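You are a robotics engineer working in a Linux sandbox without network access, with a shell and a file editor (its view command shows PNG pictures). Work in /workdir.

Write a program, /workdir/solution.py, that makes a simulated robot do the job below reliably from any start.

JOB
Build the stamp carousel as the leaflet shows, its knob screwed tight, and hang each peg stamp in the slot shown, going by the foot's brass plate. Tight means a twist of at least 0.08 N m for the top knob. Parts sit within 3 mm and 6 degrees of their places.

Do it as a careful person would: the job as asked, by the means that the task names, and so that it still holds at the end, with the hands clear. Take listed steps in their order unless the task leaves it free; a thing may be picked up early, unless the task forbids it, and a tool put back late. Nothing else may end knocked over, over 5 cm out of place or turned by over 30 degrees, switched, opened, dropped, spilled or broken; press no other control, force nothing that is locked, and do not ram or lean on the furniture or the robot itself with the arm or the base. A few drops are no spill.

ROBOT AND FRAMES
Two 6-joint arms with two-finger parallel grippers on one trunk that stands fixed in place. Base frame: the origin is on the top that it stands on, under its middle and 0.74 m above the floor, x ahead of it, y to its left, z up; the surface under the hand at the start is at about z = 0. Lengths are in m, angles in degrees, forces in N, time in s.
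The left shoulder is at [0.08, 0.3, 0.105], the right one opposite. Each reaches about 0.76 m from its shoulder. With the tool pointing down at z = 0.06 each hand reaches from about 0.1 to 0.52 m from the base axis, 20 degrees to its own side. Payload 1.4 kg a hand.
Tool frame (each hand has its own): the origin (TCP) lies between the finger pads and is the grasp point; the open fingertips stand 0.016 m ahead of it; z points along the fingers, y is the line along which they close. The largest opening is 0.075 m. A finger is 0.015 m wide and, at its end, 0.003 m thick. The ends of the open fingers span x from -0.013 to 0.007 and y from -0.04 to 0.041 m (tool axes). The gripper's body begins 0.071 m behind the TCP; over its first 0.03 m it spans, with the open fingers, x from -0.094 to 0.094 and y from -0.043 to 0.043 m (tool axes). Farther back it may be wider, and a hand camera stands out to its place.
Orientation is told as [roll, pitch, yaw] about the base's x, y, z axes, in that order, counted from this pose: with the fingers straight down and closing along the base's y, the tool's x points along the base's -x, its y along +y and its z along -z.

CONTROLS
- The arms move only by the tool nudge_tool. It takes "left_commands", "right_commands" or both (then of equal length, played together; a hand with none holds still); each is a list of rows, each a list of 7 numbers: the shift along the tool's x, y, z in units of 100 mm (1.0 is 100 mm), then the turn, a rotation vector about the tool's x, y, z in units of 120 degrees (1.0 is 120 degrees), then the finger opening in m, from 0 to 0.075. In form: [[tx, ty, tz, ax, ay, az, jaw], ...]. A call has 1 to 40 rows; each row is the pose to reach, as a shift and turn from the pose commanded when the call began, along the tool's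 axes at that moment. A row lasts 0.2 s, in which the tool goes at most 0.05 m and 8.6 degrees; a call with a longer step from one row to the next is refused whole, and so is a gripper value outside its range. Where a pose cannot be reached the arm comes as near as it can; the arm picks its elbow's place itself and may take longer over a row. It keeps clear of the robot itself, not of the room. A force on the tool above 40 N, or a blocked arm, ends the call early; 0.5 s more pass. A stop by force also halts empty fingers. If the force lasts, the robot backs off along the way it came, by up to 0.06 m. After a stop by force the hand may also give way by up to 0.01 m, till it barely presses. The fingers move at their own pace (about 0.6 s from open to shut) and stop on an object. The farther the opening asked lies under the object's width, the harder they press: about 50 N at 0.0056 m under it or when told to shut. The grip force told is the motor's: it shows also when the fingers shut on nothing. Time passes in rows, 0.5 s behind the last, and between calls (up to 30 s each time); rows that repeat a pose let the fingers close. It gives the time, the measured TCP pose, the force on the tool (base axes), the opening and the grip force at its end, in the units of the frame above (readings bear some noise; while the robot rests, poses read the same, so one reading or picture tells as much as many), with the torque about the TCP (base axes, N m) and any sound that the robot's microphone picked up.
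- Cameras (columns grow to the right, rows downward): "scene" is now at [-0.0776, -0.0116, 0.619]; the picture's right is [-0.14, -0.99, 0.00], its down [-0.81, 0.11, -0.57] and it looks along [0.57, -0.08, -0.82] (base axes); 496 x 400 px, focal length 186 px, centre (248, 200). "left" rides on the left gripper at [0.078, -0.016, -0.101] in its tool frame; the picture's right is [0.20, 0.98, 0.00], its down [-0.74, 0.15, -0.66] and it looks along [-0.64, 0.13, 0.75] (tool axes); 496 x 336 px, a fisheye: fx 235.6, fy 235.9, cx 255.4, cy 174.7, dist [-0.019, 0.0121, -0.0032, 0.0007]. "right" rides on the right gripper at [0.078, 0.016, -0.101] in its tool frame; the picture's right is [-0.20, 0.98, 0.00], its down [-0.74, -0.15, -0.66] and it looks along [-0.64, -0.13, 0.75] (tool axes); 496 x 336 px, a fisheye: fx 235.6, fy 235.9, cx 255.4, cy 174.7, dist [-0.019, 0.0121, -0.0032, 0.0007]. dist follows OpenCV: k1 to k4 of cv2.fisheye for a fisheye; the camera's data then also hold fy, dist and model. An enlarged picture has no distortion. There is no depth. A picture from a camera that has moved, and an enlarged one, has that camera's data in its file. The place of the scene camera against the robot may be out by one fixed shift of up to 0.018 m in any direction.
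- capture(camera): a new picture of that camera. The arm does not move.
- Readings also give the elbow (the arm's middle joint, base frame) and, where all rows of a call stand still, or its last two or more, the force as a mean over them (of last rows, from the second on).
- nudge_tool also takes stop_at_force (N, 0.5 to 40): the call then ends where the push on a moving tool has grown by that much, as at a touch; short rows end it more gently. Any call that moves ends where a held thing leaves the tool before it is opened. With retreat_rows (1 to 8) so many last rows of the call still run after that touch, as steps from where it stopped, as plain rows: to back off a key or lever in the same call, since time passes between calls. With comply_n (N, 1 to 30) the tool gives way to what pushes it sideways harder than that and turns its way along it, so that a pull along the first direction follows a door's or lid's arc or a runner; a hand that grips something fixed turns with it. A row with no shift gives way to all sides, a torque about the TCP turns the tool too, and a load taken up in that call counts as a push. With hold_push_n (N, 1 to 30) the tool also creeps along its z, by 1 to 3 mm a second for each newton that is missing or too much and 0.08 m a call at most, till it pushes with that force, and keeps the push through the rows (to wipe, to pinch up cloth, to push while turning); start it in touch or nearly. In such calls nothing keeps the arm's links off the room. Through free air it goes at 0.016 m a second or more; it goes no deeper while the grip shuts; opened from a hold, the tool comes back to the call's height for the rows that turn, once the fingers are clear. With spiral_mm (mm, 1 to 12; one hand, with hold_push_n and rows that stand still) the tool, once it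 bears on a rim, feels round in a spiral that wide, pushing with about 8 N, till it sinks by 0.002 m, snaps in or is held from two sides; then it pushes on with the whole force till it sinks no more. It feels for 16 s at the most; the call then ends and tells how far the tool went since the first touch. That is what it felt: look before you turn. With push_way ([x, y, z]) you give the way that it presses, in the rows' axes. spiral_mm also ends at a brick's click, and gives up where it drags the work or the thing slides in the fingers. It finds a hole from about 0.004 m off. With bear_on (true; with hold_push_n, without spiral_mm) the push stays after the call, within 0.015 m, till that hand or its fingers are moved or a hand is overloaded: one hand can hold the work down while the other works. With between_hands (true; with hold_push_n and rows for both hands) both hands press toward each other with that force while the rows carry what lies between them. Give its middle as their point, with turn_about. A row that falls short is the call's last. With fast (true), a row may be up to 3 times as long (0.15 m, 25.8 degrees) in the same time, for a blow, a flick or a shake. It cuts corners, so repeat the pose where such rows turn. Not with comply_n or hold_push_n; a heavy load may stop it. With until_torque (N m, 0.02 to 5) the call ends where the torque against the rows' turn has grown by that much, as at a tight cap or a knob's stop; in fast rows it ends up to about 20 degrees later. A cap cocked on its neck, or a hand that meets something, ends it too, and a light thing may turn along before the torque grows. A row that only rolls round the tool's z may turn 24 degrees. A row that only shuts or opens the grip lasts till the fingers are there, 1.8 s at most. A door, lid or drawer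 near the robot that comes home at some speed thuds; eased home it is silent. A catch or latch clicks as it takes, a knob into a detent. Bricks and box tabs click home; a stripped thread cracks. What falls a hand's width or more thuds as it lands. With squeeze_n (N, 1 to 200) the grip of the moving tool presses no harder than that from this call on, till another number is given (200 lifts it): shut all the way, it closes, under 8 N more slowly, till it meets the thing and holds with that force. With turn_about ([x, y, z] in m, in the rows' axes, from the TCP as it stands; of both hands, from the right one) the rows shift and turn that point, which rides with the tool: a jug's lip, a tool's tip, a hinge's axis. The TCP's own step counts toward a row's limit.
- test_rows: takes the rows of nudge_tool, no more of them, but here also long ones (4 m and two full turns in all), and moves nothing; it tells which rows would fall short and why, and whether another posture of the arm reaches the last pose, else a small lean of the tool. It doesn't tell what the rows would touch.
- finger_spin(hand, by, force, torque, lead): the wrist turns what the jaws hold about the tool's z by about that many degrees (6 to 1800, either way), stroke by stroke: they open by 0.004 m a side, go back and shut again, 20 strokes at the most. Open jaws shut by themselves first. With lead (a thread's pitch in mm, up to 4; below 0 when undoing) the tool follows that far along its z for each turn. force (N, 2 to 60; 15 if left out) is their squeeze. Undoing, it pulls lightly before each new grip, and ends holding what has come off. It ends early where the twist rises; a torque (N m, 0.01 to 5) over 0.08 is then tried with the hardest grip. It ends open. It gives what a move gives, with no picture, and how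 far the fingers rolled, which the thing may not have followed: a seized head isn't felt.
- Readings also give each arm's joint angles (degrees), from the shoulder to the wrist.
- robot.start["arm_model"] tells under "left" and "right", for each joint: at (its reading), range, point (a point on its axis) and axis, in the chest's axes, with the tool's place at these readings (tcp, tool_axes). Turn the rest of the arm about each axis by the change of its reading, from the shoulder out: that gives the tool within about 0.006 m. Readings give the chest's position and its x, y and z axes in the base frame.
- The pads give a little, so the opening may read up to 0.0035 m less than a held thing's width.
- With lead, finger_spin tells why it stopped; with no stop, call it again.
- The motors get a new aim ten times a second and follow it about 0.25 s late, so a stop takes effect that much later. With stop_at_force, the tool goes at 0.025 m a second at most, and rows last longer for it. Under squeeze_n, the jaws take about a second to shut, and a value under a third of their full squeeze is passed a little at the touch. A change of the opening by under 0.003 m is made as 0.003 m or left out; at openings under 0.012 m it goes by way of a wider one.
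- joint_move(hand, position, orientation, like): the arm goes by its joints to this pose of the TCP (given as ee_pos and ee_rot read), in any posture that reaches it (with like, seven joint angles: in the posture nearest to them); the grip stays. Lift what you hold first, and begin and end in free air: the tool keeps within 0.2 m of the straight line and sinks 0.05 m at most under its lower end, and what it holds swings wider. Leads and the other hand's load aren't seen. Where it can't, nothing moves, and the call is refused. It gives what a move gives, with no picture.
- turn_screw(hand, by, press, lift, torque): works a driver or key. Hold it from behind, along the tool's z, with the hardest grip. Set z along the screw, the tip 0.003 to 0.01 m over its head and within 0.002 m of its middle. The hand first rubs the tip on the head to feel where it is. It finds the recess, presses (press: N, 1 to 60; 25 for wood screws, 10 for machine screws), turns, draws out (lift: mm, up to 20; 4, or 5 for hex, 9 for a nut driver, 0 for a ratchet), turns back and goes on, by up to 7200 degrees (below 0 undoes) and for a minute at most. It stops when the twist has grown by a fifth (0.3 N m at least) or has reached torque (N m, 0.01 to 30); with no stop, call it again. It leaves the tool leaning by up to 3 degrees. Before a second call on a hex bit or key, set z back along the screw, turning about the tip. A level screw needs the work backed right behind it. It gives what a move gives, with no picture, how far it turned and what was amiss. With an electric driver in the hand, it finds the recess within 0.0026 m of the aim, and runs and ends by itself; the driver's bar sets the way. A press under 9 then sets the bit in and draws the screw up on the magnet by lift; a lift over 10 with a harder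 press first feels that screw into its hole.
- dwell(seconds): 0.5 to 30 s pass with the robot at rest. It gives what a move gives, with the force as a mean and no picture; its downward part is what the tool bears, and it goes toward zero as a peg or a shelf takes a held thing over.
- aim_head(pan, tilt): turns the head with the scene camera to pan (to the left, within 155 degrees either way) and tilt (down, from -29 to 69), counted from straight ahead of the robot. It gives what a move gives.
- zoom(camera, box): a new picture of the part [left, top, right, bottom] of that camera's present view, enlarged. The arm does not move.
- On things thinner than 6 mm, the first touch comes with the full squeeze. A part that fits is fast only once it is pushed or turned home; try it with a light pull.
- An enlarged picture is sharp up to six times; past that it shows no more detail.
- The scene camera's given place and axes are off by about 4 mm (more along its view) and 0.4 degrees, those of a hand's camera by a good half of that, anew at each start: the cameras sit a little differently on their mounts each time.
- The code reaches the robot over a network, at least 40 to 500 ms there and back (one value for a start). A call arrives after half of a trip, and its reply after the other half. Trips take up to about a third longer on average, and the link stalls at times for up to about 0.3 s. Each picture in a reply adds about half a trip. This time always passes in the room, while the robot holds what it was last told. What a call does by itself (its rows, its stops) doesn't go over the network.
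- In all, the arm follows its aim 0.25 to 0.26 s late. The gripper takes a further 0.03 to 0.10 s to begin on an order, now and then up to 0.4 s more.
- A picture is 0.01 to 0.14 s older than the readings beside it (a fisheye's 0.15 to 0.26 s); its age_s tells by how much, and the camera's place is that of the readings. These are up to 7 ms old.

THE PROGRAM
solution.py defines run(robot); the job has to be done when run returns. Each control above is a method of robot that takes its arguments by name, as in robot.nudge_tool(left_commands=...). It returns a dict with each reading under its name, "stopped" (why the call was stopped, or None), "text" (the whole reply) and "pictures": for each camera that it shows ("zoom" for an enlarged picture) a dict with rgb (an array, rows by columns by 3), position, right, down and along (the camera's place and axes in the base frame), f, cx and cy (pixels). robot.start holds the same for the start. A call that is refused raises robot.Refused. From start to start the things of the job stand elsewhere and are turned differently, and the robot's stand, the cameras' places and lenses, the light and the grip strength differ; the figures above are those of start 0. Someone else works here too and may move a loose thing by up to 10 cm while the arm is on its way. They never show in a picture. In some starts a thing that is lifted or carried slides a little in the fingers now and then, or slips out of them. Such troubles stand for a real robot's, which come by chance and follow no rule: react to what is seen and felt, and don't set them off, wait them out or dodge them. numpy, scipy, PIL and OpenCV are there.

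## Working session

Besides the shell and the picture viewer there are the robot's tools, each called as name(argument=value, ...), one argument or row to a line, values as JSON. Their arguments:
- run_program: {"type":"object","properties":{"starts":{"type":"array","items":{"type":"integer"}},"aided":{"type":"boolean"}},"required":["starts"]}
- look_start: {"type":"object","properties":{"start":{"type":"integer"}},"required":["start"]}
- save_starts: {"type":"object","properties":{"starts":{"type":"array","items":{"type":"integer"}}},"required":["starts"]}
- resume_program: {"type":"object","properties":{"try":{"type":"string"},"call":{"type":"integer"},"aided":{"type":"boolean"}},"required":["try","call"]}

Start 0 reads:
clock: 0.0
left_ee_pos: [0.3985, 0.2984, 0.1312]
left_ee_rot: [-0.1, -0.1, 0.2]
left_wrist_force: [0.1, -0.4, -0.3]
left_torque: [-0.02, 0.03, 0.01]
left_grip_width: 0.0749
left_finger_force: 0.0
left_joint angles: [0.2, 24.9, 0.0, 72.6, 82.3, 89.9, 0.4]
left_elbow: [0.1909, 0.299, 0.344]
right_ee_pos: [0.3978, -0.2983, 0.1313]
right_ee_rot: [0.1, 0.1, -0.3]
right_wrist_force: [-0.1, -0.8, 0.3]
right_torque: [0.03, -0.01, 0.01]
right_grip_width: 0.0749
right_finger_force: 0.1
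right_joint angles: [0.2, 24.9, 0.0, 72.7, 82.5, 89.9, 0.4]
right_elbow: [0.191, -0.2998, 0.3441]
chest position: [0.0, -0.0001, 0.105]
chest axes: [[1.0, 0.0, 0.0], [0.0, 1.0, 0.0], [0.0, 0.0, 1.0]]
head pan, tilt: [-8.0, 55.0]
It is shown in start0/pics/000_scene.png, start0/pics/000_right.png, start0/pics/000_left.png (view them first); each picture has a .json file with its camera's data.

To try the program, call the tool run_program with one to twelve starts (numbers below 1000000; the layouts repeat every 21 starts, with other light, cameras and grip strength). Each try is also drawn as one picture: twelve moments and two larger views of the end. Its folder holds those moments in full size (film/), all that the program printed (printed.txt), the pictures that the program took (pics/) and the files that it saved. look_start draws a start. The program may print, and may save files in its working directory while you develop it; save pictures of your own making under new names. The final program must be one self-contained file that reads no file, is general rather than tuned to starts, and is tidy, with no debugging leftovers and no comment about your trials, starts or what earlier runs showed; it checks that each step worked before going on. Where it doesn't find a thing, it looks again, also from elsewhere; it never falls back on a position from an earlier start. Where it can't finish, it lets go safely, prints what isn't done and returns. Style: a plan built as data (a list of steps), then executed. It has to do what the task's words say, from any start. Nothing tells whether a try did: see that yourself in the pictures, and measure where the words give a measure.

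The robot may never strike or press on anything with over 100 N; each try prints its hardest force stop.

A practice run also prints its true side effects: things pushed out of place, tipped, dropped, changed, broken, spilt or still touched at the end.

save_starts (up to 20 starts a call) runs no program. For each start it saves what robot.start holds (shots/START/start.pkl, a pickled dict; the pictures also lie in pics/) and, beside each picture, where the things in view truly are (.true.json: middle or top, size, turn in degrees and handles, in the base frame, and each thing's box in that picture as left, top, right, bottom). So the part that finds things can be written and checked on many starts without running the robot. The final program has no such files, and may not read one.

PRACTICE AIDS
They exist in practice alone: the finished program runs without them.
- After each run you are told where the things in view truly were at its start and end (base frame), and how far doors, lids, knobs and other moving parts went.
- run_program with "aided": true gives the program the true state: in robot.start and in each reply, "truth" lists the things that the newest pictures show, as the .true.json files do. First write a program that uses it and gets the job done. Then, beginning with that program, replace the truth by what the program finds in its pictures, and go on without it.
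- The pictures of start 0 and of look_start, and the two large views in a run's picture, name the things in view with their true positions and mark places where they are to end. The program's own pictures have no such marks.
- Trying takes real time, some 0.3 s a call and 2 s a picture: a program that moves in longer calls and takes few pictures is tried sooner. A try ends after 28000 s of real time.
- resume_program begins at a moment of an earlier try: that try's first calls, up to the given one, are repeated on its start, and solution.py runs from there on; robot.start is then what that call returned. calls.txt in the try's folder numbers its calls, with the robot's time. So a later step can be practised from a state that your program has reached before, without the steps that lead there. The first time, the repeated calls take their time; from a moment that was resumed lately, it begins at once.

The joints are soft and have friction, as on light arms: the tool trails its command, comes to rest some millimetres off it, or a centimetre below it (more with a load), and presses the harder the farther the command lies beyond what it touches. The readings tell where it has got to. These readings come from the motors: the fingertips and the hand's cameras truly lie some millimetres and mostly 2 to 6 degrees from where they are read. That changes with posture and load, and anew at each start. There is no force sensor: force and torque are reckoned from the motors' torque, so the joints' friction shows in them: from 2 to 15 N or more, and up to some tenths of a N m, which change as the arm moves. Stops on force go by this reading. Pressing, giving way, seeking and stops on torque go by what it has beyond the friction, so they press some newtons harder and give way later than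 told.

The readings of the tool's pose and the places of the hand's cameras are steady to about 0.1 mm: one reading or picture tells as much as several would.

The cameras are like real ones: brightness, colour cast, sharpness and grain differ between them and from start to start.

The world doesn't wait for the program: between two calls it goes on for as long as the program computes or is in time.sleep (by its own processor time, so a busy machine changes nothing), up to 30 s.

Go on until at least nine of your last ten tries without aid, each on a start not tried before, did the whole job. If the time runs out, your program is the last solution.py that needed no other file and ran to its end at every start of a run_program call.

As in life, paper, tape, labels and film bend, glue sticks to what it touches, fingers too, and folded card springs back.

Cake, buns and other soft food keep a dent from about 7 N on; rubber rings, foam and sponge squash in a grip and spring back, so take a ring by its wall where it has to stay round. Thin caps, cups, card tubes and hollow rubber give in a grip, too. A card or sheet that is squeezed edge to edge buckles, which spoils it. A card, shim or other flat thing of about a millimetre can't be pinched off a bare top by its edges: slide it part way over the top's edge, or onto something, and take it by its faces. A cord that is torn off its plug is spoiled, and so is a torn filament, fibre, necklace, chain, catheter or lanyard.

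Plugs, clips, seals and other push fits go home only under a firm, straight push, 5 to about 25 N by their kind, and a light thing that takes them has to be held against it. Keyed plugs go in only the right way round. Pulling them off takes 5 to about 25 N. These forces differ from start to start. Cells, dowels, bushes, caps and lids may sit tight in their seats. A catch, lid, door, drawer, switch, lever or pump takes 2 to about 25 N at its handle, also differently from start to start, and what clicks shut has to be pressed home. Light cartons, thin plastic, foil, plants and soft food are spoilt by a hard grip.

```bash
cd /workdir && ls -laR . | head -50 && cat start0/pics/*.json; nproc; free -g; python3 -c "import cv2, numpy, scipy; print(cv2.__version__, numpy.__version__, scipy.__version__)"
```

```text
.:
total 16
drwxr-xr-x  4 agent agent 4096 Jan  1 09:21 .
drwxr-xr-x 22 root  root  4096 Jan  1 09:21 ..
drwxr-xr-x  2 agent agent 4096 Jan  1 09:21 pics
drwxr-xr-x  3 agent agent 4096 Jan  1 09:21 start0

./pics:
total 8
drwxr-xr-x 2 agent agent 4096 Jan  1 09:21 .
drwxr-xr-x 4 agent agent 4096 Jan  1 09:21 ..

./start0:
total 12
drwxr-xr-x 3 agent agent 4096 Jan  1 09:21 .
drwxr-xr-x 4 agent agent 4096 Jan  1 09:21 ..
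drwxr-xr-x 2 agent agent 4096 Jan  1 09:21 pics

./start0/pics:
total 752
drwxr-xr-x 2 agent agent   4096 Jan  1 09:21 .
drwxr-xr-x 3 agent agent   4096 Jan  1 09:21 ..
-rw-r--r-- 1 agent agent    273 Jan  1  1970 000_left.json
-rw-r--r-- 1 agent agent 275404 Jan  1  1970 000_left.png
-rw-r--r-- 1 agent agent    276 Jan  1  1970 000_right.json
-rw-r--r-- 1 agent agent 195256 Jan  1  1970 000_right.png
-rw-r--r-- 1 agent agent    200 Jan  1  1970 000_scene.json
-rw-r--r-- 1 agent agent 274188 Jan  1  1970 000_scene.png
{"position": [0.3207, 0.2829, 0.2316], "right": [-0.2074, 0.9783, 0.0001], "down": [0.7359, 0.156, 0.6589], "along": [0.6445, 0.1367, -0.7523], "f": 235.6, "cx": 255.4, "cy": 174.7, "fy": 235.9, "dist": [-0.019, 0.0121, -0.0032, 0.0007], "model": "fisheye", "age_s": 0.192}{"position": [0.3205, -0.2821, 0.2323], "right": [0.2061, 0.9785, 0.0039], "down": [0.7388, -0.1582, 0.6551], "along": [0.6416, -0.1322, -0.7555], "f": 235.6, "cx": 255.4, "cy": 174.7, "fy": 235.9, "dist": [-0.019, 0.0121, -0.0032, 0.0007], "model": "fisheye", "age_s": 0.181}{"position": [-0.0776, -0.0116, 0.619], "right": [-0.1384, -0.9904, 0.0], "down": [-0.8108, 0.1133, -0.5743], "along": [0.5687, -0.0795, -0.8187], "f": 186.3, "cx": 248.0, "cy": 200.0, "age_s": 0.038}2
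               total        used        free      shared  buff/cache   available
Mem:               3           0           3           0           0           3
Swap:              0           0           0
4.12.0 2.3.5 1.16.1
```

View /workdir/start0/pics/000_scene.png

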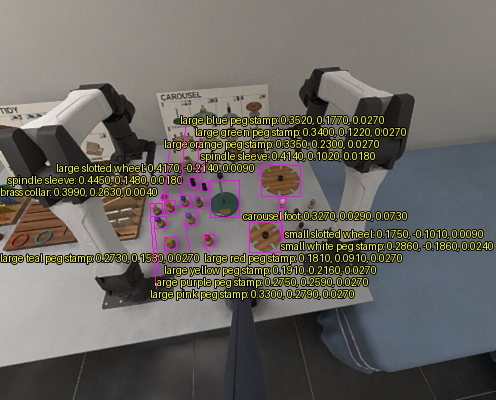

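View /workdir/start0/pics/000_right.png

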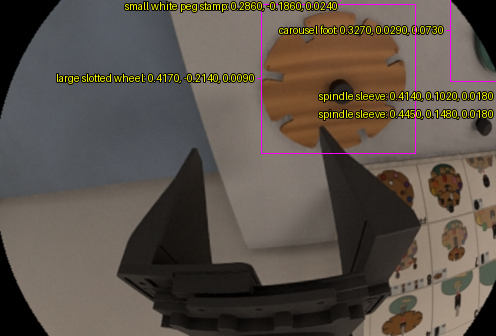

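View /workdir/start0/pics/000_left.png

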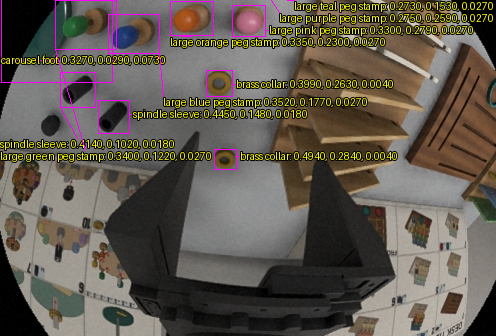

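save_starts(
  starts=[0,1,2,3,4,5,6,7,8,9,10,11,12,13,14,15,16,17,18,19],
)

```text
shots/0: start.pkl, pics/000_scene.true.json, pics/000_right.true.json, pics/000_left.true.json
shots/1: start.pkl, pics/000_scene.true.json, pics/000_right.true.json, pics/000_left.true.json
shots/2: start.pkl, pics/000_scene.true.json, pics/000_right.true.json, pics/000_left.true.json
shots/3: start.pkl, pics/000_scene.true.json, pics/000_right.true.json, pics/000_left.true.json
shots/4: start.pkl, pics/000_scene.true.json, pics/000_right.true.json, pics/000_left.true.json
shots/5: start.pkl, pics/000_scene.true.json, pics/000_right.true.json, pics/000_left.true.json
shots/6: start.pkl, pics/000_scene.true.json, pics/000_right.true.json, pics/000_left.true.json
shots/7: start.pkl, pics/000_scene.true.json, pics/000_right.true.json, pics/000_left.true.json
shots/8: start.pkl, pics/000_scene.true.json, pics/000_right.true.json, pics/000_left.true.json
shots/9: start.pkl, pics/000_scene.true.json, pics/000_right.true.json, pics/000_left.true.json
shots/10: start.pkl, pics/000_scene.true.json, pics/000_right.true.json, pics/000_left.true.json
shots/11: start.pkl, pics/000_scene.true.json, pics/000_right.true.json, pics/000_left.true.json
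shots/12: start.pkl, pics/000_scene.true.json, pics/000_right.true.json, pics/000_left.true.json
shots/13: start.pkl, pics/000_scene.true.json, pics/000_right.true.json, pics/000_left.true.json
shots/14: start.pkl, pics/000_scene.true.json, pics/000_right.true.json, pics/000_left.true.json
shots/15: start.pkl, pics/000_scene.true.json, pics/000_right.true.json, pics/000_left.true.json
shots/16: start.pkl, pics/000_scene.true.json, pics/000_right.true.json, pics/000_left.true.json
shots/17: start.pkl, pics/000_scene.true.json, pics/000_right.true.json, pics/000_left.true.json
shots/18: start.pkl, pics/000_scene.true.json, pics/000_right.true.json, pics/000_left.true.json
shots/19: start.pkl, pics/000_scene.true.json, pics/000_right.true.json, pics/000_left.true.json
```

look_start(
  start=1,
)

```text
clock: 0.0
left_ee_pos: [0.3988, 0.2978, 0.1315]
left_ee_rot: [-0.1, -0.2, 0.1]
left_wrist_force: [-1.1, 0.2, -0.6]
left_torque: [0.0, -0.04, 0.03]
left_grip_width: 0.075
left_finger_force: 0.0
left_joint angles: [0.3, 25.0, 0.0, 72.6, 82.3, 89.9, 0.4]
left_elbow: [0.1911, 0.2988, 0.3442]
right_ee_pos: [0.3988, -0.2977, 0.1308]
right_ee_rot: [0.2, -0.1, -0.1]
right_wrist_force: [-0.5, 0.8, -0.4]
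right_torque: [0.02, -0.01, -0.02]
right_grip_width: 0.075
right_finger_force: 0.1
right_joint angles: [0.2, 25.0, 0.0, 72.7, 82.2, 89.8, 0.3]
right_elbow: [0.191, -0.299, 0.344]
chest position: [0.0001, 0.0001, 0.105]
chest axes: [[1.0, 0.0, 0.0], [0.0, 1.0, 0.0], [0.0, 0.0, 1.0]]
head pan, tilt: [-3.5, 60.1]
pictures: runs/002_start1/pics/000_scene.png, runs/002_start1/pics/000_right.png, runs/002_start1/pics/000_left.png
```

```bash
cd /workdir && python3 -c "
import json,pickle
for c in ['scene','left','right']:
    d=json.load(open(f'shots/0/pics/000_{c}.true.json'))
    print(c)
    if isinstance(d,dict):
        for k,v in d.items(): print(k,v)
    else:
        for x in d: print(x)
s=pickle.load(open('shots/0/start.pkl','rb'))
for k,v in s.items():
    if k!='pictures': print(k,v)
print({k:(v if k!='rgb' else v.shape) for k,v in s['pictures']['left'].items()})
"; ls shots/0/pics
```

```text
scene
time_s 0.0
things [{'name': 'carousel foot', 'centre': [0.327, 0.029, 0.073], 'size': [0.112, 0.112, 0.146], 'yaw': -89.0, 'tilt': 0, 'foot_top_z': [0.0, 0.146], 'box': [210, 180, 239, 217]}, {'name': 'brass collar', 'centre': [0.494, 0.284, 0.004], 'size': [0.026, 0.026, 0.008], 'yaw': -178.0, 'tilt': 0, 'foot_top_z': [0.0, 0.008]}, {'name': 'spindle sleeve', 'centre': [0.445, 0.148, 0.018], 'size': [0.021, 0.021, 0.036], 'yaw': -152.0, 'tilt': 0, 'foot_top_z': [0.0, 0.036], 'box': [189, 177, 196, 187]}, {'name': 'large slotted wheel', 'centre': [0.417, -0.214, 0.009], 'size': [0.166, 0.166, 0.018], 'yaw': -84.0, 'tilt': 0, 'foot_top_z': [0.0, 0.018], 'box': [261, 165, 300, 196]}, {'name': 'spindle sleeve', 'centre': [0.414, 0.102, 0.018], 'size': [0.021, 0.021, 0.036], 'yaw': 164.0, 'tilt': 0, 'foot_top_z': [0.0, 0.036], 'box': [201, 182, 208, 191]}, {'name': 'small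 slotted wheel', 'centre': [0.175, -0.101, 0.009], 'size': [0.109, 0.109, 0.018], 'yaw': -64.0, 'tilt': 0, 'foot_top_z': [0.0, 0.018], 'box': [249, 222, 281, 252]}, {'name': 'brass collar', 'centre': [0.399, 0.263, 0.004], 'size': [0.026, 0.026, 0.008], 'yaw': -164.0, 'tilt': 0, 'foot_top_z': [0.0, 0.008], 'box': [161, 194, 168, 200]}, {'name': 'large red peg stamp', 'centre': [0.181, 0.091, 0.027], 'size': [0.028, 0.027, 0.053], 'yaw': -163.0, 'tilt': 0, 'foot_top_z': [0.0, 0.053], 'box': [204, 234, 214, 246]}, {'name': 'large orange peg stamp', 'centre': [0.335, 0.23, 0.027], 'size': [0.028, 0.027, 0.053], 'yaw': -166.0, 'tilt': 0, 'foot_top_z': [0.0, 0.053], 'box': [164, 200, 175, 213]}, {'name': 'large yellow peg stamp', 'centre': [0.191, 0.216, 0.027], 'size': [0.028, 0.027, 0.053], 'yaw': -179.0, 'tilt': 0, 'foot_top_z': [0.0, 0.053], 'box': [164, 237, 176, 249]}, {'name': 'large green peg stamp', 'centre': [0.34, 0.122, 0.027], 'size': [0.028, 0.027, 0.053], 'yaw': -167.0, 'tilt': 0, 'foot_top_z': [0.0, 0.053], 'box': [195, 196, 204, 208]}, {'name': 'large teal peg stamp', 'centre': [0.273, 0.153, 0.027], 'size': [0.028, 0.027, 0.053], 'yaw': -179.0, 'tilt': 0, 'foot_top_z': [0.0, 0.053], 'box': [185, 212, 196, 225]}, {'name': 'large blue peg stamp', 'centre': [0.352, 0.177, 0.027], 'size': [0.028, 0.027, 0.053], 'yaw': 171.0, 'tilt': 0, 'foot_top_z': [0.0, 0.053], 'box': [180, 195, 190, 207]}, {'name': 'large purple peg stamp', 'centre': [0.275, 0.259, 0.027], 'size': [0.028, 0.027, 0.053], 'yaw': 169.0, 'tilt': 0, 'foot_top_z': [0.0, 0.053], 'box': [154, 216, 166, 228]}, {'name': 'large pink peg stamp', 'centre': [0.33, 0.279, 0.027], 'size': [0.028, 0.027, 0.053], 'yaw': 178.0, 'tilt': 0, 'foot_top_z': [0.0, 0.053], 'box': [150, 203, 162, 216]}, {'name': 'small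 white peg stamp', 'centre': [0.286, -0.186, 0.024], 'size': [0.02, 0.02, 0.047], 'yaw': 172.0, 'tilt': 0, 'foot_top_z': [0.0, 0.047], 'box': [279, 198, 285, 208]}]
left
time_s 0.0
things [{'name': 'carousel foot', 'centre': [0.327, 0.029, 0.073], 'size': [0.112, 0.112, 0.146], 'yaw': -89.0, 'tilt': 0, 'foot_top_z': [0.0, 0.146], 'box': [1, -61, 112, 82]}, {'name': 'brass collar', 'centre': [0.494, 0.284, 0.004], 'size': [0.026, 0.026, 0.008], 'yaw': -178.0, 'tilt': 0, 'foot_top_z': [0.0, 0.008], 'box': [214, 149, 236, 169]}, {'name': 'spindle sleeve', 'centre': [0.445, 0.148, 0.018], 'size': [0.021, 0.021, 0.036], 'yaw': -152.0, 'tilt': 0, 'foot_top_z': [0.0, 0.036], 'box': [98, 100, 129, 133]}, {'name': 'large slotted wheel', 'centre': [0.417, -0.214, 0.009], 'size': [0.166, 0.166, 0.018], 'yaw': -84.0, 'tilt': 0, 'foot_top_z': [0.0, 0.018]}, {'name': 'spindle sleeve', 'centre': [0.414, 0.102, 0.018], 'size': [0.021, 0.021, 0.036], 'yaw': 164.0, 'tilt': 0, 'foot_top_z': [0.0, 0.036], 'box': [60, 72, 95, 107]}, {'name': 'small slotted wheel', 'centre': [0.175, -0.101, 0.009], 'size': [0.109, 0.109, 0.018], 'yaw': -64.0, 'tilt': 0, 'foot_top_z': [0.0, 0.018]}, {'name': 'brass collar', 'centre': [0.399, 0.263, 0.004], 'size': [0.026, 0.026, 0.008], 'yaw': -164.0, 'tilt': 0, 'foot_top_z': [0.0, 0.008], 'box': [206, 70, 232, 96]}, {'name': 'large red peg stamp', 'centre': [0.181, 0.091, 0.027], 'size': [0.028, 0.027, 0.053], 'yaw': -163.0, 'tilt': 0, 'foot_top_z': [0.0, 0.053]}, {'name': 'large orange peg stamp', 'centre': [0.335, 0.23, 0.027], 'size': [0.028, 0.027, 0.053], 'yaw': -166.0, 'tilt': 0, 'foot_top_z': [0.0, 0.053], 'box': [170, 1, 213, 35]}, {'name': 'large yellow peg stamp', 'centre': [0.191, 0.216, 0.027], 'size': [0.028, 0.027, 0.053], 'yaw': -179.0, 'tilt':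 0, 'foot_top_z': [0.0, 0.053]}, {'name': 'large green peg stamp', 'centre': [0.34, 0.122, 0.027], 'size': [0.028, 0.027, 0.053], 'yaw': -167.0, 'tilt': 0, 'foot_top_z': [0.0, 0.053], 'box': [55, 0, 116, 49]}, {'name': 'large teal peg stamp', 'centre': [0.273, 0.153, 0.027], 'size': [0.028, 0.027, 0.053], 'yaw': -179.0, 'tilt': 0, 'foot_top_z': [0.0, 0.053], 'box': [72, -79, 160, -9]}, {'name': 'large blue peg stamp', 'centre': [0.352, 0.177, 0.027], 'size': [0.028, 0.027, 0.053], 'yaw': 171.0, 'tilt': 0, 'foot_top_z': [0.0, 0.053], 'box': [108, 14, 159, 53]}, {'name': 'large purple peg stamp', 'centre': [0.275, 0.259, 0.027], 'size': [0.028, 0.027, 0.053], 'yaw': 169.0, 'tilt': 0, 'foot_top_z': [0.0, 0.053], 'box': [221, -60, 256, -23]}, {'name': 'large pink peg stamp', 'centre': [0.33, 0.279, 0.027], 'size': [0.028, 0.027, 0.053], 'yaw': 178.0, 'tilt': 0, 'foot_top_z': [0.0, 0.053], 'box': [232, 5, 265, 36]}, {'name': 'small white peg stamp', 'centre': [0.286, -0.186, 0.024], 'size': [0.02, 0.02, 0.047], 'yaw': 172.0, 'tilt': 0, 'foot_top_z': [0.0, 0.047]}]
right
time_s 0.0
things [{'name': 'carousel foot', 'centre': [0.327, 0.029, 0.073], 'size': [0.112, 0.112, 0.146], 'yaw': -89.0, 'tilt': 0, 'foot_top_z': [0.0, 0.146], 'box': [450, -15, 509, 81]}, {'name': 'brass collar', 'centre': [0.494, 0.284, 0.004], 'size': [0.026, 0.026, 0.008], 'yaw': -178.0, 'tilt': 0, 'foot_top_z': [0.0, 0.008]}, {'name': 'spindle sleeve', 'centre': [0.445, 0.148, 0.018], 'size': [0.021, 0.021, 0.036], 'yaw': -152.0, 'tilt': 0, 'foot_top_z': [0.0, 0.036], 'box': [512, 108, 516, 118]}, {'name': 'large slotted wheel', 'centre': [0.417, -0.214, 0.009], 'size': [0.166, 0.166, 0.018], 'yaw': -84.0, 'tilt': 0, 'foot_top_z': [0.0, 0.018], 'box': [261, 4, 415, 153]}, {'name': 'spindle sleeve', 'centre':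 [0.414, 0.102, 0.018], 'size': [0.021, 0.021, 0.036], 'yaw': 164.0, 'tilt': 0, 'foot_top_z': [0.0, 0.036], 'box': [504, 85, 514, 103]}, {'name': 'small slotted wheel', 'centre': [0.175, -0.101, 0.009], 'size': [0.109, 0.109, 0.018], 'yaw': -64.0, 'tilt': 0, 'foot_top_z': [0.0, 0.018]}, {'name': 'brass collar', 'centre': [0.399, 0.263, 0.004], 'size': [0.026, 0.026, 0.008], 'yaw': -164.0, 'tilt': 0, 'foot_top_z': [0.0, 0.008]}, {'name': 'large red peg stamp', 'centre': [0.181, 0.091, 0.027], 'size': [0.028, 0.027, 0.053], 'yaw': -163.0, 'tilt': 0, 'foot_top_z': [0.0, 0.053]}, {'name': 'large orange peg stamp', 'centre': [0.335, 0.23, 0.027], 'size': [0.028, 0.027, 0.053], 'yaw': -166.0, 'tilt': 0, 'foot_top_z': [0.0, 0.053]}, {'name': 'large yellow peg stamp', 'centre': [0.191, 0.216, 0.027], 'size': [0.028, 0.027, 0.053], 'yaw': -179.0, 'tilt': 0, 'foot_top_z': [0.0, 0.053]}, {'name': 'large green peg stamp', 'centre': [0.34, 0.122, 0.027], 'size': [0.028, 0.027, 0.053], 'yaw': -167.0, 'tilt': 0, 'foot_top_z': [0.0, 0.053]}, {'name': 'large teal peg stamp', 'centre': [0.273, 0.153, 0.027], 'size': [0.028, 0.027, 0.053], 'yaw': -179.0, 'tilt': 0, 'foot_top_z': [0.0, 0.053]}, {'name': 'large blue peg stamp', 'centre': [0.352, 0.177, 0.027], 'size': [0.028, 0.027, 0.053], 'yaw': 171.0, 'tilt': 0, 'foot_top_z': [0.0, 0.053]}, {'name': 'large purple peg stamp', 'centre': [0.275, 0.259, 0.027], 'size': [0.028, 0.027, 0.053], 'yaw': 169.0, 'tilt': 0, 'foot_top_z': [0.0, 0.053]}, {'name': 'large pink peg stamp', 'centre': [0.33, 0.279, 0.027], 'size': [0.028, 0.027, 0.053], 'yaw': 178.0, 'tilt': 0, 'foot_top_z': [0.0, 0.053]}, {'name': 'small white peg stamp', 'centre': [0.286, -0.186, 0.024], 'size': [0.02, 0.02, 0.047], 'yaw': 172.0, 'tilt': 0, 'foot_top_z': [0.0, 0.047], 'box':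 [344, -57, 403, -12]}]
stopped None
text clock: 0.0
left_ee_pos: [0.3985, 0.2984, 0.1312]
left_ee_rot: [-0.1, -0.1, 0.2]
left_wrist_force: [0.1, -0.4, -0.3]
left_torque: [-0.02, 0.03, 0.01]
left_grip_width: 0.0749
left_finger_force: 0.0
left_joint angles: [0.2, 24.9, 0.0, 72.6, 82.3, 89.9, 0.4]
left_elbow: [0.1909, 0.299, 0.344]
right_ee_pos: [0.3978, -0.2983, 0.1313]
right_ee_rot: [0.1, 0.1, -0.3]
right_wrist_force: [-0.1, -0.8, 0.3]
right_torque: [0.03, -0.01, 0.01]
right_grip_width: 0.0749
right_finger_force: 0.1
right_joint angles: [0.2, 24.9, 0.0, 72.7, 82.5, 89.9, 0.4]
right_elbow: [0.191, -0.2998, 0.3441]
chest position: [0.0, -0.0001, 0.105]
chest axes: [[1.0, 0.0, 0.0], [0.0, 1.0, 0.0], [0.0, 0.0, 1.0]]
head pan, tilt: [-8.0, 55.0]
clock 0.0
left_ee_pos [0.3985, 0.2984, 0.1312]
left_ee_rot [-0.1, -0.1, 0.2]
left_wrist_force [0.1, -0.4, -0.3]
left_torque [-0.02, 0.03, 0.01]
left_grip_width 0.0749
left_finger_force 0.0
left_joint angles [0.2, 24.9, 0.0, 72.6, 82.3, 89.9, 0.4]
left_elbow [0.1909, 0.299, 0.344]
right_ee_pos [0.3978, -0.2983, 0.1313]
right_ee_rot [0.1, 0.1, -0.3]
right_wrist_force [-0.1, -0.8, 0.3]
right_torque [0.03, -0.01, 0.01]
right_grip_width 0.0749
right_finger_force 0.1
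right_joint angles [0.2, 24.9, 0.0, 72.7, 82.5, 89.9, 0.4]
right_elbow [0.191, -0.2998, 0.3441]
chest position [0.0, -0.0001, 0.105]
chest axes [[1.0, 0.0, 0.0], [0.0, 1.0, 0.0], [0.0, 0.0, 1.0]]
head pan, tilt [-8.0, 55.0]
arm_model {'left': {'at': [0.21, 24.92, 0.0, 72.64, 82.31, 89.93, 0.41], 'range': [[-148.0, 173.0], [-88.0, 118.0], [0.0, 0.0], [2.0, 175.0], [-88.0, 88.0], [2.0, 178.0], [-118.0, 118.0]], 'point': [[0.06, 0.3, -0.0409], [0.08, 0.2999, 0.0], [0.08, 0.2999, 0.0], [0.1912, 0.2995, 0.2395], [0.442, 0.2986, 0.2667], [0.4817, 0.2985, 0.1928], [0.4422, 0.2986, 0.1574]], 'axis': [[0.0, 0.0, -1.0], [0.0037, 1.0, 0.0], [0.0, 0.0, 0.0], [0.0037, 1.0, 0.0], [0.0037, 1.0, 0.0], [1.0, -0.0037, 0.0021], [-0.0021, 0.0013, 1.0]], 'slides': [False, False, False, False, False, False, False], 'tcp': [0.3985, 0.2982, 0.0263], 'tool_axes': [[-1.0, -0.0035, -0.0021], [-0.0035, 1.0, -0.0013], [0.0021, -0.0013, -1.0]]}, 'right': {'at': [0.18, 24.94, 0.0, 72.7, 82.46, 89.88, 0.44], 'range': [[-148.0, 173.0], [-88.0, 118.0], [0.0, 0.0], [2.0, 175.0], [-88.0, 88.0], [2.0, 178.0], [-118.0, 118.0]], 'point': [[0.06, -0.3, -0.0409], [0.08, -0.2999, 0.0], [0.08, -0.2999, 0.0], [0.1913, -0.2996, 0.2394], [0.4421, -0.2988, 0.2663], [0.4815, -0.2987, 0.1922], [0.4419, -0.2987, 0.157]], 'axis': [[0.0, 0.0, 1.0], [-0.0032, 1.0, 0.0], [0.0, 0.0, 0.0], [-0.0032, 1.0, 0.0], [-0.0032, 1.0, 0.0], [-1.0, -0.0032, 0.0019], [-0.0019, 0.0021, -1.0]], 'slides': [False, False, False, False, False, False, False], 'tcp': [0.3977, -0.2982, 0.0261], 'tool_axes': [[-1.0, 0.0045, 0.0019], [0.0045, 1.0, 0.0021], [-0.0019, 0.0021, -1.0]]}}
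{'position': array([0.3207, 0.2829, 0.2316]), 'right': array([-2.074e-01,  9.783e-01,  1.000e-04]), 'down': array([0.7359, 0.156 , 0.6589]), 'along': array([ 0.6445,  0.1367, -0.7523]), 'f': 235.6, 'cx': 255.4, 'cy': 174.7, 'fy': 235.9, 'dist': array([-0.019 ,  0.0121, -0.0032,  0.0007]), 'model': 'fisheye', 'age_s': 0.192, 'rgb': (336, 496, 3)}
000_left.json
000_left.png
000_left.true.json
000_right.json
000_right.png
000_right.true.json
000_scene.json
000_scene.png
000_scene.true.json
```

View /workdir/runs/002_start1/pics/000_scene.png

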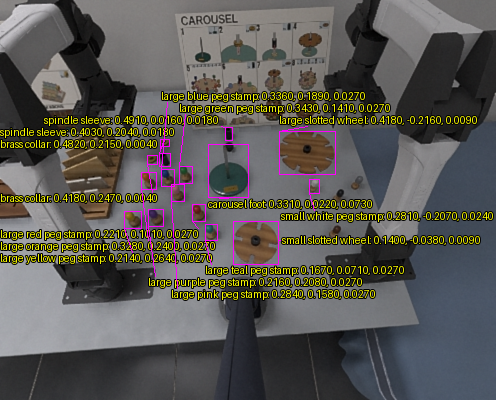

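```bash
cd /workdir && python3 -c "
import json,pickle,cv2,numpy as np
ims=[]
for i in range(20):
    s=pickle.load(open(f'shots/{i}/start.pkl','rb'))
    p=s['pictures']['scene']
    print(i,p['rgb'].shape,p['position'],p['f'],s['head pan, tilt'],s['left_ee_pos'],s['right_ee_pos'],s['chest position'], s['pictures']['left']['f'], s['pictures']['left'].get('model'))
    im=cv2.resize(p['rgb'],(496,400))[:,:,::-1].copy()
    cv2.putText(im,str(i),(5,25),0,0.8,(0,255,255),2)
    ims.append(im)
for k in range(0,20,6):
    g=ims[k:k+6]
    while len(g)<6: g.append(np.zeros_like(ims[0]))
    cv2.imwrite(f'pics/m{k}.png',np.vstack([np.hstack(g[:3]),np.hstack(g[3:])]))
"
```

```text
0 (400, 496, 3) [-0.0776 -0.0116  0.619 ] 186.3 [-8.0, 55.0] [0.3985, 0.2984, 0.1312] [0.3978, -0.2983, 0.1313] [0.0, -0.0001, 0.105] 235.6 fisheye
1 (400, 496, 3) [-0.084  -0.0046  0.6117] 255.6 [-3.5, 60.1] [0.3988, 0.2978, 0.1315] [0.3988, -0.2977, 0.1308] [0.0001, 0.0001, 0.105] 235.6 fisheye
2 (400, 496, 3) [-0.0835  0.0034  0.6122] 214.2 [2.5, 59.8] [0.3986, 0.2978, 0.1315] [0.3977, -0.298, 0.1308] [0.0002, -0.0001, 0.1049] 235.6 fisheye
3 (400, 496, 3) [-0.0826 -0.0039  0.6131] 207.6 [-2.8, 59.1] [0.3986, 0.2981, 0.1317] [0.3993, -0.2984, 0.131] [0.0, 0.0, 0.1049] 235.6 fisheye
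4 (400, 496, 3) [-0.0852  0.0118  0.6114] 215.5 [9.0, 60.4] [0.3975, 0.2978, 0.1295] [0.3999, -0.2979, 0.1304] [-0.0001, 0.0, 0.1051] 235.6 fisheye
5 (400, 496, 3) [-0.0824 -0.0026  0.6132] 188.8 [-1.9, 59.1] [0.3975, 0.2977, 0.1334] [0.3976, -0.298, 0.1316] [-0.0, -0.0002, 0.1049] 235.6 fisheye
6 (400, 496, 3) [-0.0768  0.0032  0.619 ] 254.4 [2.2, 54.9] [0.3974, 0.2979, 0.1316] [0.3982, -0.2979, 0.1308] [-0.0, -0.0001, 0.105] 235.6 fisheye
7 (400, 496, 3) [-0.0877  0.0102  0.609 ] 191.5 [8.1, 62.3] [0.3973, 0.2978, 0.1385] [0.3974, -0.2979, 0.1295] [0.0, -0.0, 0.1049] 235.6 fisheye
8 (400, 496, 3) [-8.240e-02 -1.000e-04  6.131e-01] 197.3 [-0.1, 59.1] [0.3979, 0.2974, 0.1326] [0.3995, -0.2977, 0.1306] [-0.0, 0.0001, 0.1049] 235.6 fisheye
9 (400, 496, 3) [-0.0825  0.0021  0.6131] 214.1 [1.6, 59.2] [0.3997, 0.2975, 0.11] [0.3972, -0.2979, 0.132] [-0.0, -0.0, 0.1049] 235.6 fisheye
10 (400, 496, 3) [-0.0828 -0.0024  0.6128] 187.8 [-1.8, 59.3] [0.3983, 0.2974, 0.1324] [0.3972, -0.2983, 0.1316] [-0.0001, 0.0, 0.1051] 235.6 fisheye
11 (400, 496, 3) [-0.0792 -0.0027  0.6164] 203.1 [-1.9, 56.7] [0.3995, 0.2981, 0.1122] [0.3986, -0.2978, 0.1309] [0.0001, -0.0, 0.1051] 235.6 fisheye
12 (400, 496, 3) [-0.0755 -0.0016  0.6204] 238.1 [-1.1, 54.0] [0.3983, 0.2974, 0.1312] [0.3984, -0.2976, 0.1311] [0.0002, 0.0002, 0.1052] 235.6 fisheye
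13 (400, 496, 3) [-0.0784  0.0007  0.6173] 239.1 [0.5, 56.1] [0.3997, 0.2977, 0.115] [0.3995, -0.2979, 0.1304] [0.0001, 0.0002, 0.105] 235.6 fisheye
14 (400, 496, 3) [-0.0812 -0.0011  0.6143] 227.1 [-0.8, 58.2] [0.3976, 0.2978, 0.1322] [0.3989, -0.2979, 0.1308] [0.0, -0.0001, 0.105] 235.6 fisheye
15 (400, 496, 3) [-0.085   0.0136  0.6118] 226.5 [10.3, 60.1] [0.3983, 0.2978, 0.1315] [0.3976, -0.298, 0.1308] [-0.0001, 0.0001, 0.1049] 235.6 fisheye
16 (400, 496, 3) [-7.790e-02 -2.000e-04  6.178e-01] 233.5 [-0.1, 55.8] [0.3987, 0.2973, 0.1309] [0.3995, -0.2979, 0.1308] [0.0001, 0.0, 0.1051] 235.6 fisheye
17 (400, 496, 3) [-0.0824  0.004   0.6132] 237.8 [3.0, 59.0] [0.3984, 0.2978, 0.1328] [0.3991, -0.2977, 0.1307] [-0.0001, 0.0, 0.105] 235.6 fisheye
18 (400, 496, 3) [-0.0832  0.0042  0.6125] 235.3 [3.1, 59.6] [0.3981, 0.2977, 0.132] [0.3988, -0.2979, 0.1309] [-0.0, -0.0002, 0.1051] 235.6 fisheye
19 (400, 496, 3) [-0.0808 -0.0061  0.6149] 188.8 [-4.4, 57.8] [0.3989, 0.2975, 0.1312] [0.3981, -0.2978, 0.1308] [-0.0, -0.0, 0.1051] 235.6 fisheye
```

View /workdir/pics/m0.png

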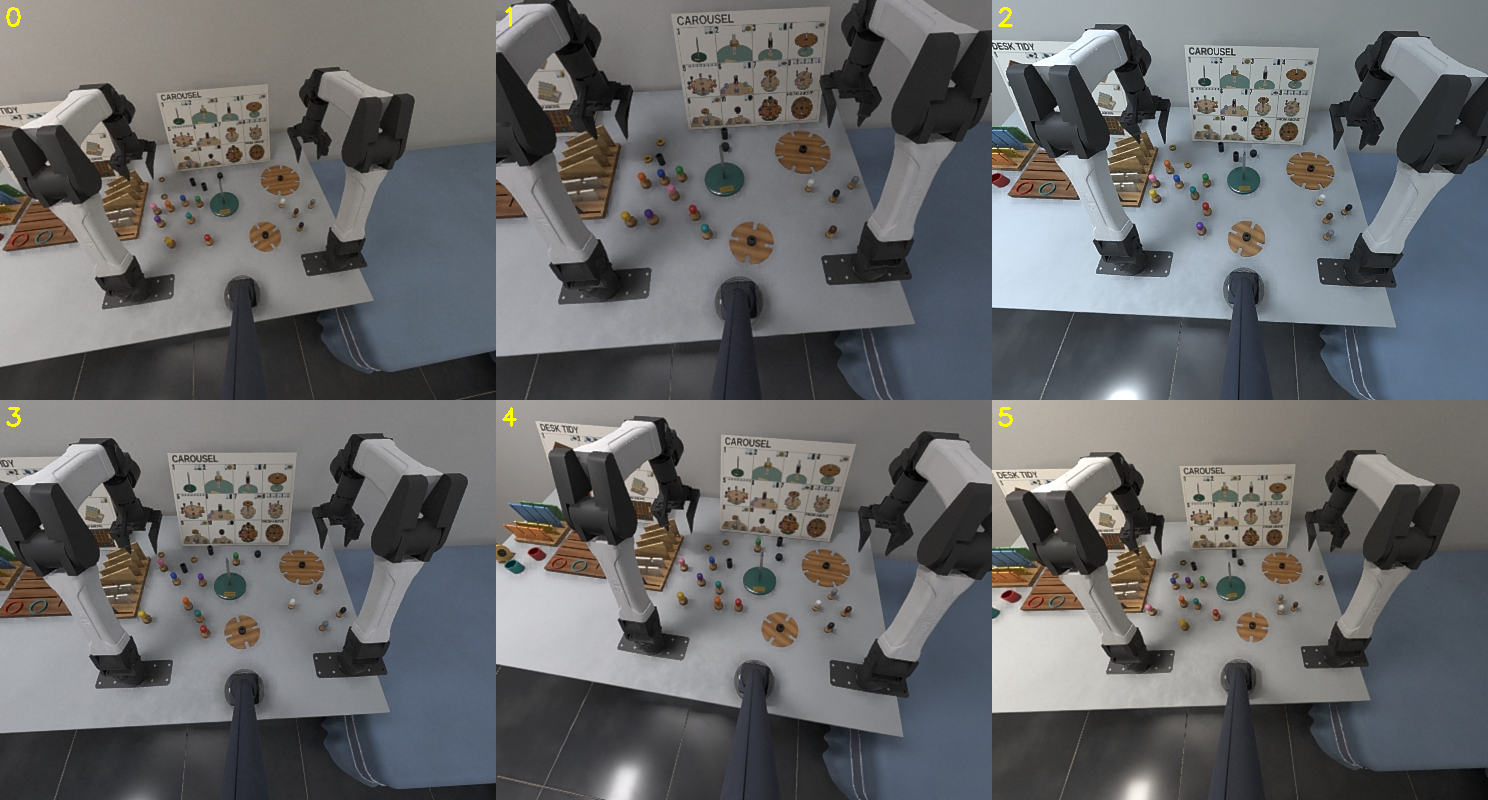

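```bash
cd /workdir && cat > solution.py <<'E'
import numpy as np, cv2
def proj(p, P):
    d=np.array(P)-p['position']
    z=d@p['along']
    return np.array([p['cx']+p['f']*(d@p['right'])/z, p['cy']+p['f']*(d@p['down'])/z])
def run(robot):
    print(robot.start.get('truth'))
    r=robot.aim_head(pan=0,tilt=36)
    print(r['text'])
    r=robot.capture(camera='scene')
    p=r['pictures']['scene']
    print(r['text'])
    def z(P,w):
        c=proj(p,P); h=w*400/496
        r=robot.zoom(camera='scene',box=[int(c[0]-w/2),int(c[1]-h/2),int(c[0]+w/2),int(c[1]+h/2)])
        print({k:(v if k!='rgb' else v.shape) for k,v in r['pictures']['zoom'].items()})
    z([0.6,-0.05,0.12],170)
    for y in (0.06,-0.05,-0.16):
        for zz in (0.2,0.06):
            z([0.56+zz*0.3,y,zz],60)
    r=robot.aim_head(pan=0,tilt=56)
    r=robot.capture(camera='scene')
    p=r['pictures']['scene']
    for P in ([0.33,0.02,0.05],[0.3,0.2,0],[0.45,0.15,0],[0.42,-0.21,0],[0.26,-0.24,0],[0.16,-0.05,0]):
        z(P,83)
E
```

```text
(no output)
```

run_program(
  starts=[1],
  aided=true,
)

```text
start 1: the program ran to its end; ended at 5 s after 17 calls; force stops 0; side effects: none; picture: runs/003_start1/film.png
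truly, at the start (base frame, m): carousel foot middle [0.331, 0.022, 0.073], turned -82.0 degrees; brass collar middle [0.482, 0.215, 0.004], turned -162.0 degrees; spindle sleeve middle [0.403, 0.204, 0.018], turned -167.0 degrees; large slotted wheel middle [0.418, -0.216, 0.009], turned -98.0 degrees; spindle sleeve middle [0.491, 0.016, 0.018], turned 146.0 degrees; small slotted wheel middle [0.14, -0.038, 0.009], turned -107.0 degrees; brass collar middle [0.418, 0.247, 0.004], turned -168.0 degrees; large red peg stamp middle [0.221, 0.101, 0.027], turned -159.0 degrees; large orange peg stamp middle [0.328, 0.24, 0.027], turned -179.0 degrees; large yellow peg stamp middle [0.214, 0.264, 0.027], turned 170.0 degrees; large green peg stamp middle [0.343, 0.141, 0.027], turned -176.0 degrees; large teal peg stamp middle [0.167, 0.071, 0.027], turned 167.0 degrees; large blue peg stamp middle [0.336, 0.189, 0.027], turned 169.0 degrees; large purple peg stamp middle [0.216, 0.208, 0.027], turned 150.0 degrees; large pink peg stamp middle [0.284, 0.158, 0.027], turned 171.0 degrees; small white peg stamp middle [0.281, -0.207, 0.024], turned 171.0 degrees
truly, at the end (base frame, m): carousel foot middle [0.331, 0.022, 0.073], turned -82.0 degrees; brass collar middle [0.482, 0.215, 0.004], turned -162.0 degrees; spindle sleeve middle [0.403, 0.204, 0.018], turned -167.0 degrees; large slotted wheel middle [0.418, -0.216, 0.009], turned -98.0 degrees; spindle sleeve middle [0.491, 0.016, 0.018], turned 146.0 degrees; small slotted wheel middle [0.14, -0.038, 0.009], turned -107.0 degrees; brass collar middle [0.418, 0.247, 0.004], turned -168.0 degrees; large red peg stamp middle [0.221, 0.101, 0.027], turned -159.0 degrees; large orange peg stamp middle [0.328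, 0.24, 0.027], turned -179.0 degrees; large yellow peg stamp middle [0.214, 0.264, 0.027], turned 170.0 degrees; large green peg stamp middle [0.343, 0.141, 0.027], turned -176.0 degrees; large teal peg stamp middle [0.167, 0.071, 0.027], turned 167.0 degrees; large blue peg stamp middle [0.336, 0.189, 0.027], turned 169.0 degrees; large purple peg stamp middle [0.216, 0.208, 0.027], turned 150.0 degrees; large pink peg stamp middle [0.284, 0.158, 0.027], turned 171.0 degrees; small white peg stamp middle [0.281, -0.207, 0.024], turned 171.0 degrees
+00,  0.e+00]), 'down': array([-5.892e-01, -4.000e-04, -8.080e-01]), 'along': array([ 8.080e-01,  5.000e-04, -5.892e-01]), 'f': 2112.9, 'cx': 132.3, 'cy': -48.0, 'age_s': 0.044, 'rgb': (400, 496, 3)}
{'position': array([-5.700e-02,  1.000e-04,  6.498e-01]), 'right': array([ 6.e-04, -1.e+00,  0.e+00]), 'down': array([-5.892e-01, -4.000e-04, -8.080e-01]), 'along': array([ 8.080e-01,  5.000e-04, -5.892e-01]), 'f': 2086.5, 'cx': -160.2, 'cy': 293.9, 'age_s': 0.028, 'rgb': (400, 496, 3)}
{'position': array([-5.700e-02,  1.000e-04,  6.498e-01]), 'right': array([ 6.e-04, -1.e+00,  0.e+00]), 'down': array([-5.892e-01, -4.000e-04, -8.080e-01]), 'along': array([ 8.080e-01,  5.000e-04, -5.892e-01]), 'f': 2112.9, 'cx': -140.5, 'cy': -48.0, 'age_s': 0.044, 'rgb': (400, 496, 3)}
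{'position': array([-7.810e-02,  1.000e-04,  6.174e-01]), 'right': array([ 6.e-04, -1.e+00,  0.e+00]), 'down': array([-8.287e-01, -5.000e-04, -5.596e-01]), 'along': array([ 5.596e-01,  3.000e-04, -8.287e-01]), 'f': 1525.9, 'cx': 292.8, 'cy': 250.7, 'age_s': 0.021, 'rgb': (400, 496, 3)}
{'position': array([-7.810e-02,  1.000e-04,  6.174e-01]), 'right': array([ 6.e-04, -1.e+00,  0.e+00]), 'down': array([-8.287e-01, -5.000e-04, -5.596e-01]), 'along': array([ 5.596e-01,  3.000e-04, -8.287e-01]), 'f': 1525.9, 'cx': 674.9, 'cy': 137.3, 'age_s': 0.047, 'rgb': (400, 496, 3)}
{'position': array([-7.810e-02,  1.000e-04,  6.174e-01]), 'right': array([ 6.e-04, -1.e+00,  0.e+00]), 'down': array([-8.287e-01, -5.000e-04, -5.596e-01]), 'along': array([ 5.596e-01,  3.000e-04, -8.287e-01]), 'f': 1525.9, 'cx': 531.6, 'cy': 376.1, 'age_s': 0.041, 'rgb': (400, 496, 3)}
{'position': array([-7.810e-02,  1.000e-04,  6.174e-01]), 'right': array([ 6.e-04, -1.e+00,  0.e+00]), 'down': array([-8.287e-01, -5.000e-04, -5.596e-01]), 'along': array([ 5.596e-01,  3.000e-04, -8.287e-01]), 'f': 1525.9, 'cx': -155.0, 'cy': 334.3, 'age_s': 0.047, 'rgb': (400, 496, 3)}
{'position': array([-7.810e-02,  1.000e-04,  6.174e-01]), 'right': array([ 6.e-04, -1.e+00,  0.e+00]), 'down': array([-8.287e-01, -5.000e-04, -5.596e-01]), 'along': array([ 5.596e-01,  3.000e-04, -8.287e-01]), 'f': 1525.9, 'cx': -274.4, 'cy': 59.7, 'age_s': 0.021, 'rgb': (400, 496, 3)}
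{'position': array([-7.810e-02,  1.000e-04,  6.174e-01]), 'right': array([ 6.e-04, -1.e+00,  0.e+00]), 'down': array([-8.287e-01, -5.000e-04, -5.596e-01]), 'along': array([ 5.596e-01,  3.000e-04, -8.287e-01]), 'f': 1525.9, 'cx': 131.6, 'cy': -149.3, 'age_s': 0.037, 'rgb': (400, 496, 3)}
```

```bash
cd /workdir && ls runs/003_start1 runs/003_start1/pics; head -c 1500 runs/003_start1/printed.txt; cat runs/003_start1/calls.txt
cat > mont.py <<'E'
import sys,cv2,numpy as np
def mont(out,files,cols=3,scale=1.0,label=True):
    ims=[]
    for f in files:
        im=cv2.imread(f) if isinstance(f,str) else f
        if scale!=1: im=cv2.resize(im,None,fx=scale,fy=scale,interpolation=cv2.INTER_CUBIC if scale>1 else cv2.INTER_AREA)
        im=im.copy()
        if label and isinstance(f,str): cv2.putText(im,f.split('/')[-1][:-4],(3,14),0,0.45,(0,255,255),1)
        ims.append(im)
    H=max(i.shape[0] for i in ims); W=max(i.shape[1] for i in ims)
    rows=(len(ims)+cols-1)//cols
    o=np.zeros((H*rows,W*cols,3),np.uint8)
    for k,i in enumerate(ims):
        o[k//cols*H:k//cols*H+i.shape[0],k%cols*W:k%cols*W+i.shape[1]]=i
    cv2.imwrite(out,o)
if __name__=='__main__':
    mont(sys.argv[1],sys.argv[4:],int(sys.argv[2]),float(sys.argv[3]))
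E
```

```text
runs/003_start1:
calls.txt
film
film.png
pics
printed.txt
solution.py

runs/003_start1/pics:
000_left.json
000_left.png
000_right.json
000_right.png
000_scene.json
000_scene.png
002_scene.json
002_scene.png
003_zoom.json
003_zoom.png
004_zoom.json
004_zoom.png
005_zoom.json
005_zoom.png
006_zoom.json
006_zoom.png
007_zoom.json
007_zoom.png
008_zoom.json
008_zoom.png
009_zoom.json
009_zoom.png
011_scene.json
011_scene.png
012_zoom.json
012_zoom.png
013_zoom.json
013_zoom.png
014_zoom.json
014_zoom.png
015_zoom.json
015_zoom.png
016_zoom.json
016_zoom.png
017_zoom.json
017_zoom.png
[{'name': 'carousel foot', 'centre': [0.331, 0.022, 0.073], 'size': [0.112, 0.112, 0.146], 'yaw': -82.0, 'tilt': 0, 'foot_top_z': [0.0, 0.146]}, {'name': 'brass collar', 'centre': [0.482, 0.215, 0.004], 'size': [0.026, 0.026, 0.008], 'yaw': -162.0, 'tilt': 0, 'foot_top_z': [0.0, 0.008]}, {'name': 'spindle sleeve', 'centre': [0.403, 0.204, 0.018], 'size': [0.021, 0.021, 0.036], 'yaw': -167.0, 'tilt': 0, 'foot_top_z': [0.0, 0.036]}, {'name': 'large slotted wheel', 'centre': [0.418, -0.216, 0.009], 'size': [0.166, 0.166, 0.018], 'yaw': -98.0, 'tilt': 0, 'foot_top_z': [0.0, 0.018]}, {'name': 'spindle sleeve', 'centre': [0.491, 0.016, 0.018], 'size': [0.021, 0.021, 0.036], 'yaw': 146.0, 'tilt': 0, 'foot_top_z': [0.0, 0.036]}, {'name': 'small slotted wheel', 'centre': [0.14, -0.038, 0.009], 'size': [0.109, 0.109, 0.018], 'yaw': -107.0, 'tilt': 0, 'foot_top_z': [0.0, 0.018]}, {'name': 'brass collar', 'centre': [0.418, 0.247, 0.004], 'size': [0.026, 0.026, 0.008], 'yaw': -168.0, 'tilt': 0, 'foot_top_z': [0.0, 0.008]}, {'name': 'large red peg stamp', 'centre': [0.221, 0.101, 0.027], 'size': [0.028, 0.027, 0.053], 'yaw': -159.0, 'tilt': 0, 'foot_top_z': [0.0, 0.053]}, {'name': 'large orange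 peg stamp', 'centre': [0.328, 0.24, 0.027], 'size': [0.028, 0.027, 0.053], 'yaw': -179.0, 'tilt': 0, 'foot_top_z': [0.0, 0.053]}, {'name': 'large yellow peg stamp', 'centre': [0.214, 0.264, 0.027], 'size': [0.028, 0.027, 0.053], 'yaw': 170.0, 'tilt': 0, 'foot_top_z': [0.0, 0.053]}, {'name': 'large g1 1.3 s aim_head
2 1.4 s capture
3 1.6 s zoom
4 1.7 s zoom
5 1.9 s zoom
6 2.0 s zoom
7 2.1 s zoom
8 2.3 s zoom
9 2.4 s zoom
10 3.8 s aim_head
11 3.9 s capture
12 4.0 s zoom
13 4.2 s zoom
14 4.4 s zoom
15 4.5 s zoom
16 4.6 s zoom
17 4.8 s zoom
```

```bash
cd /workdir && P=runs/003_start1/pics; python3 mont.py pics/a.png 1 3 $P/003_zoom.png; python3 mont.py pics/b.png 3 1.3 $P/004_zoom.png $P/006_zoom.png $P/008_zoom.png $P/005_zoom.png $P/007_zoom.png $P/009_zoom.png;  python3 mont.py pics/c.png 3 1.3 $P/01[2-7]_zoom.png
```

```text
(no output)
```

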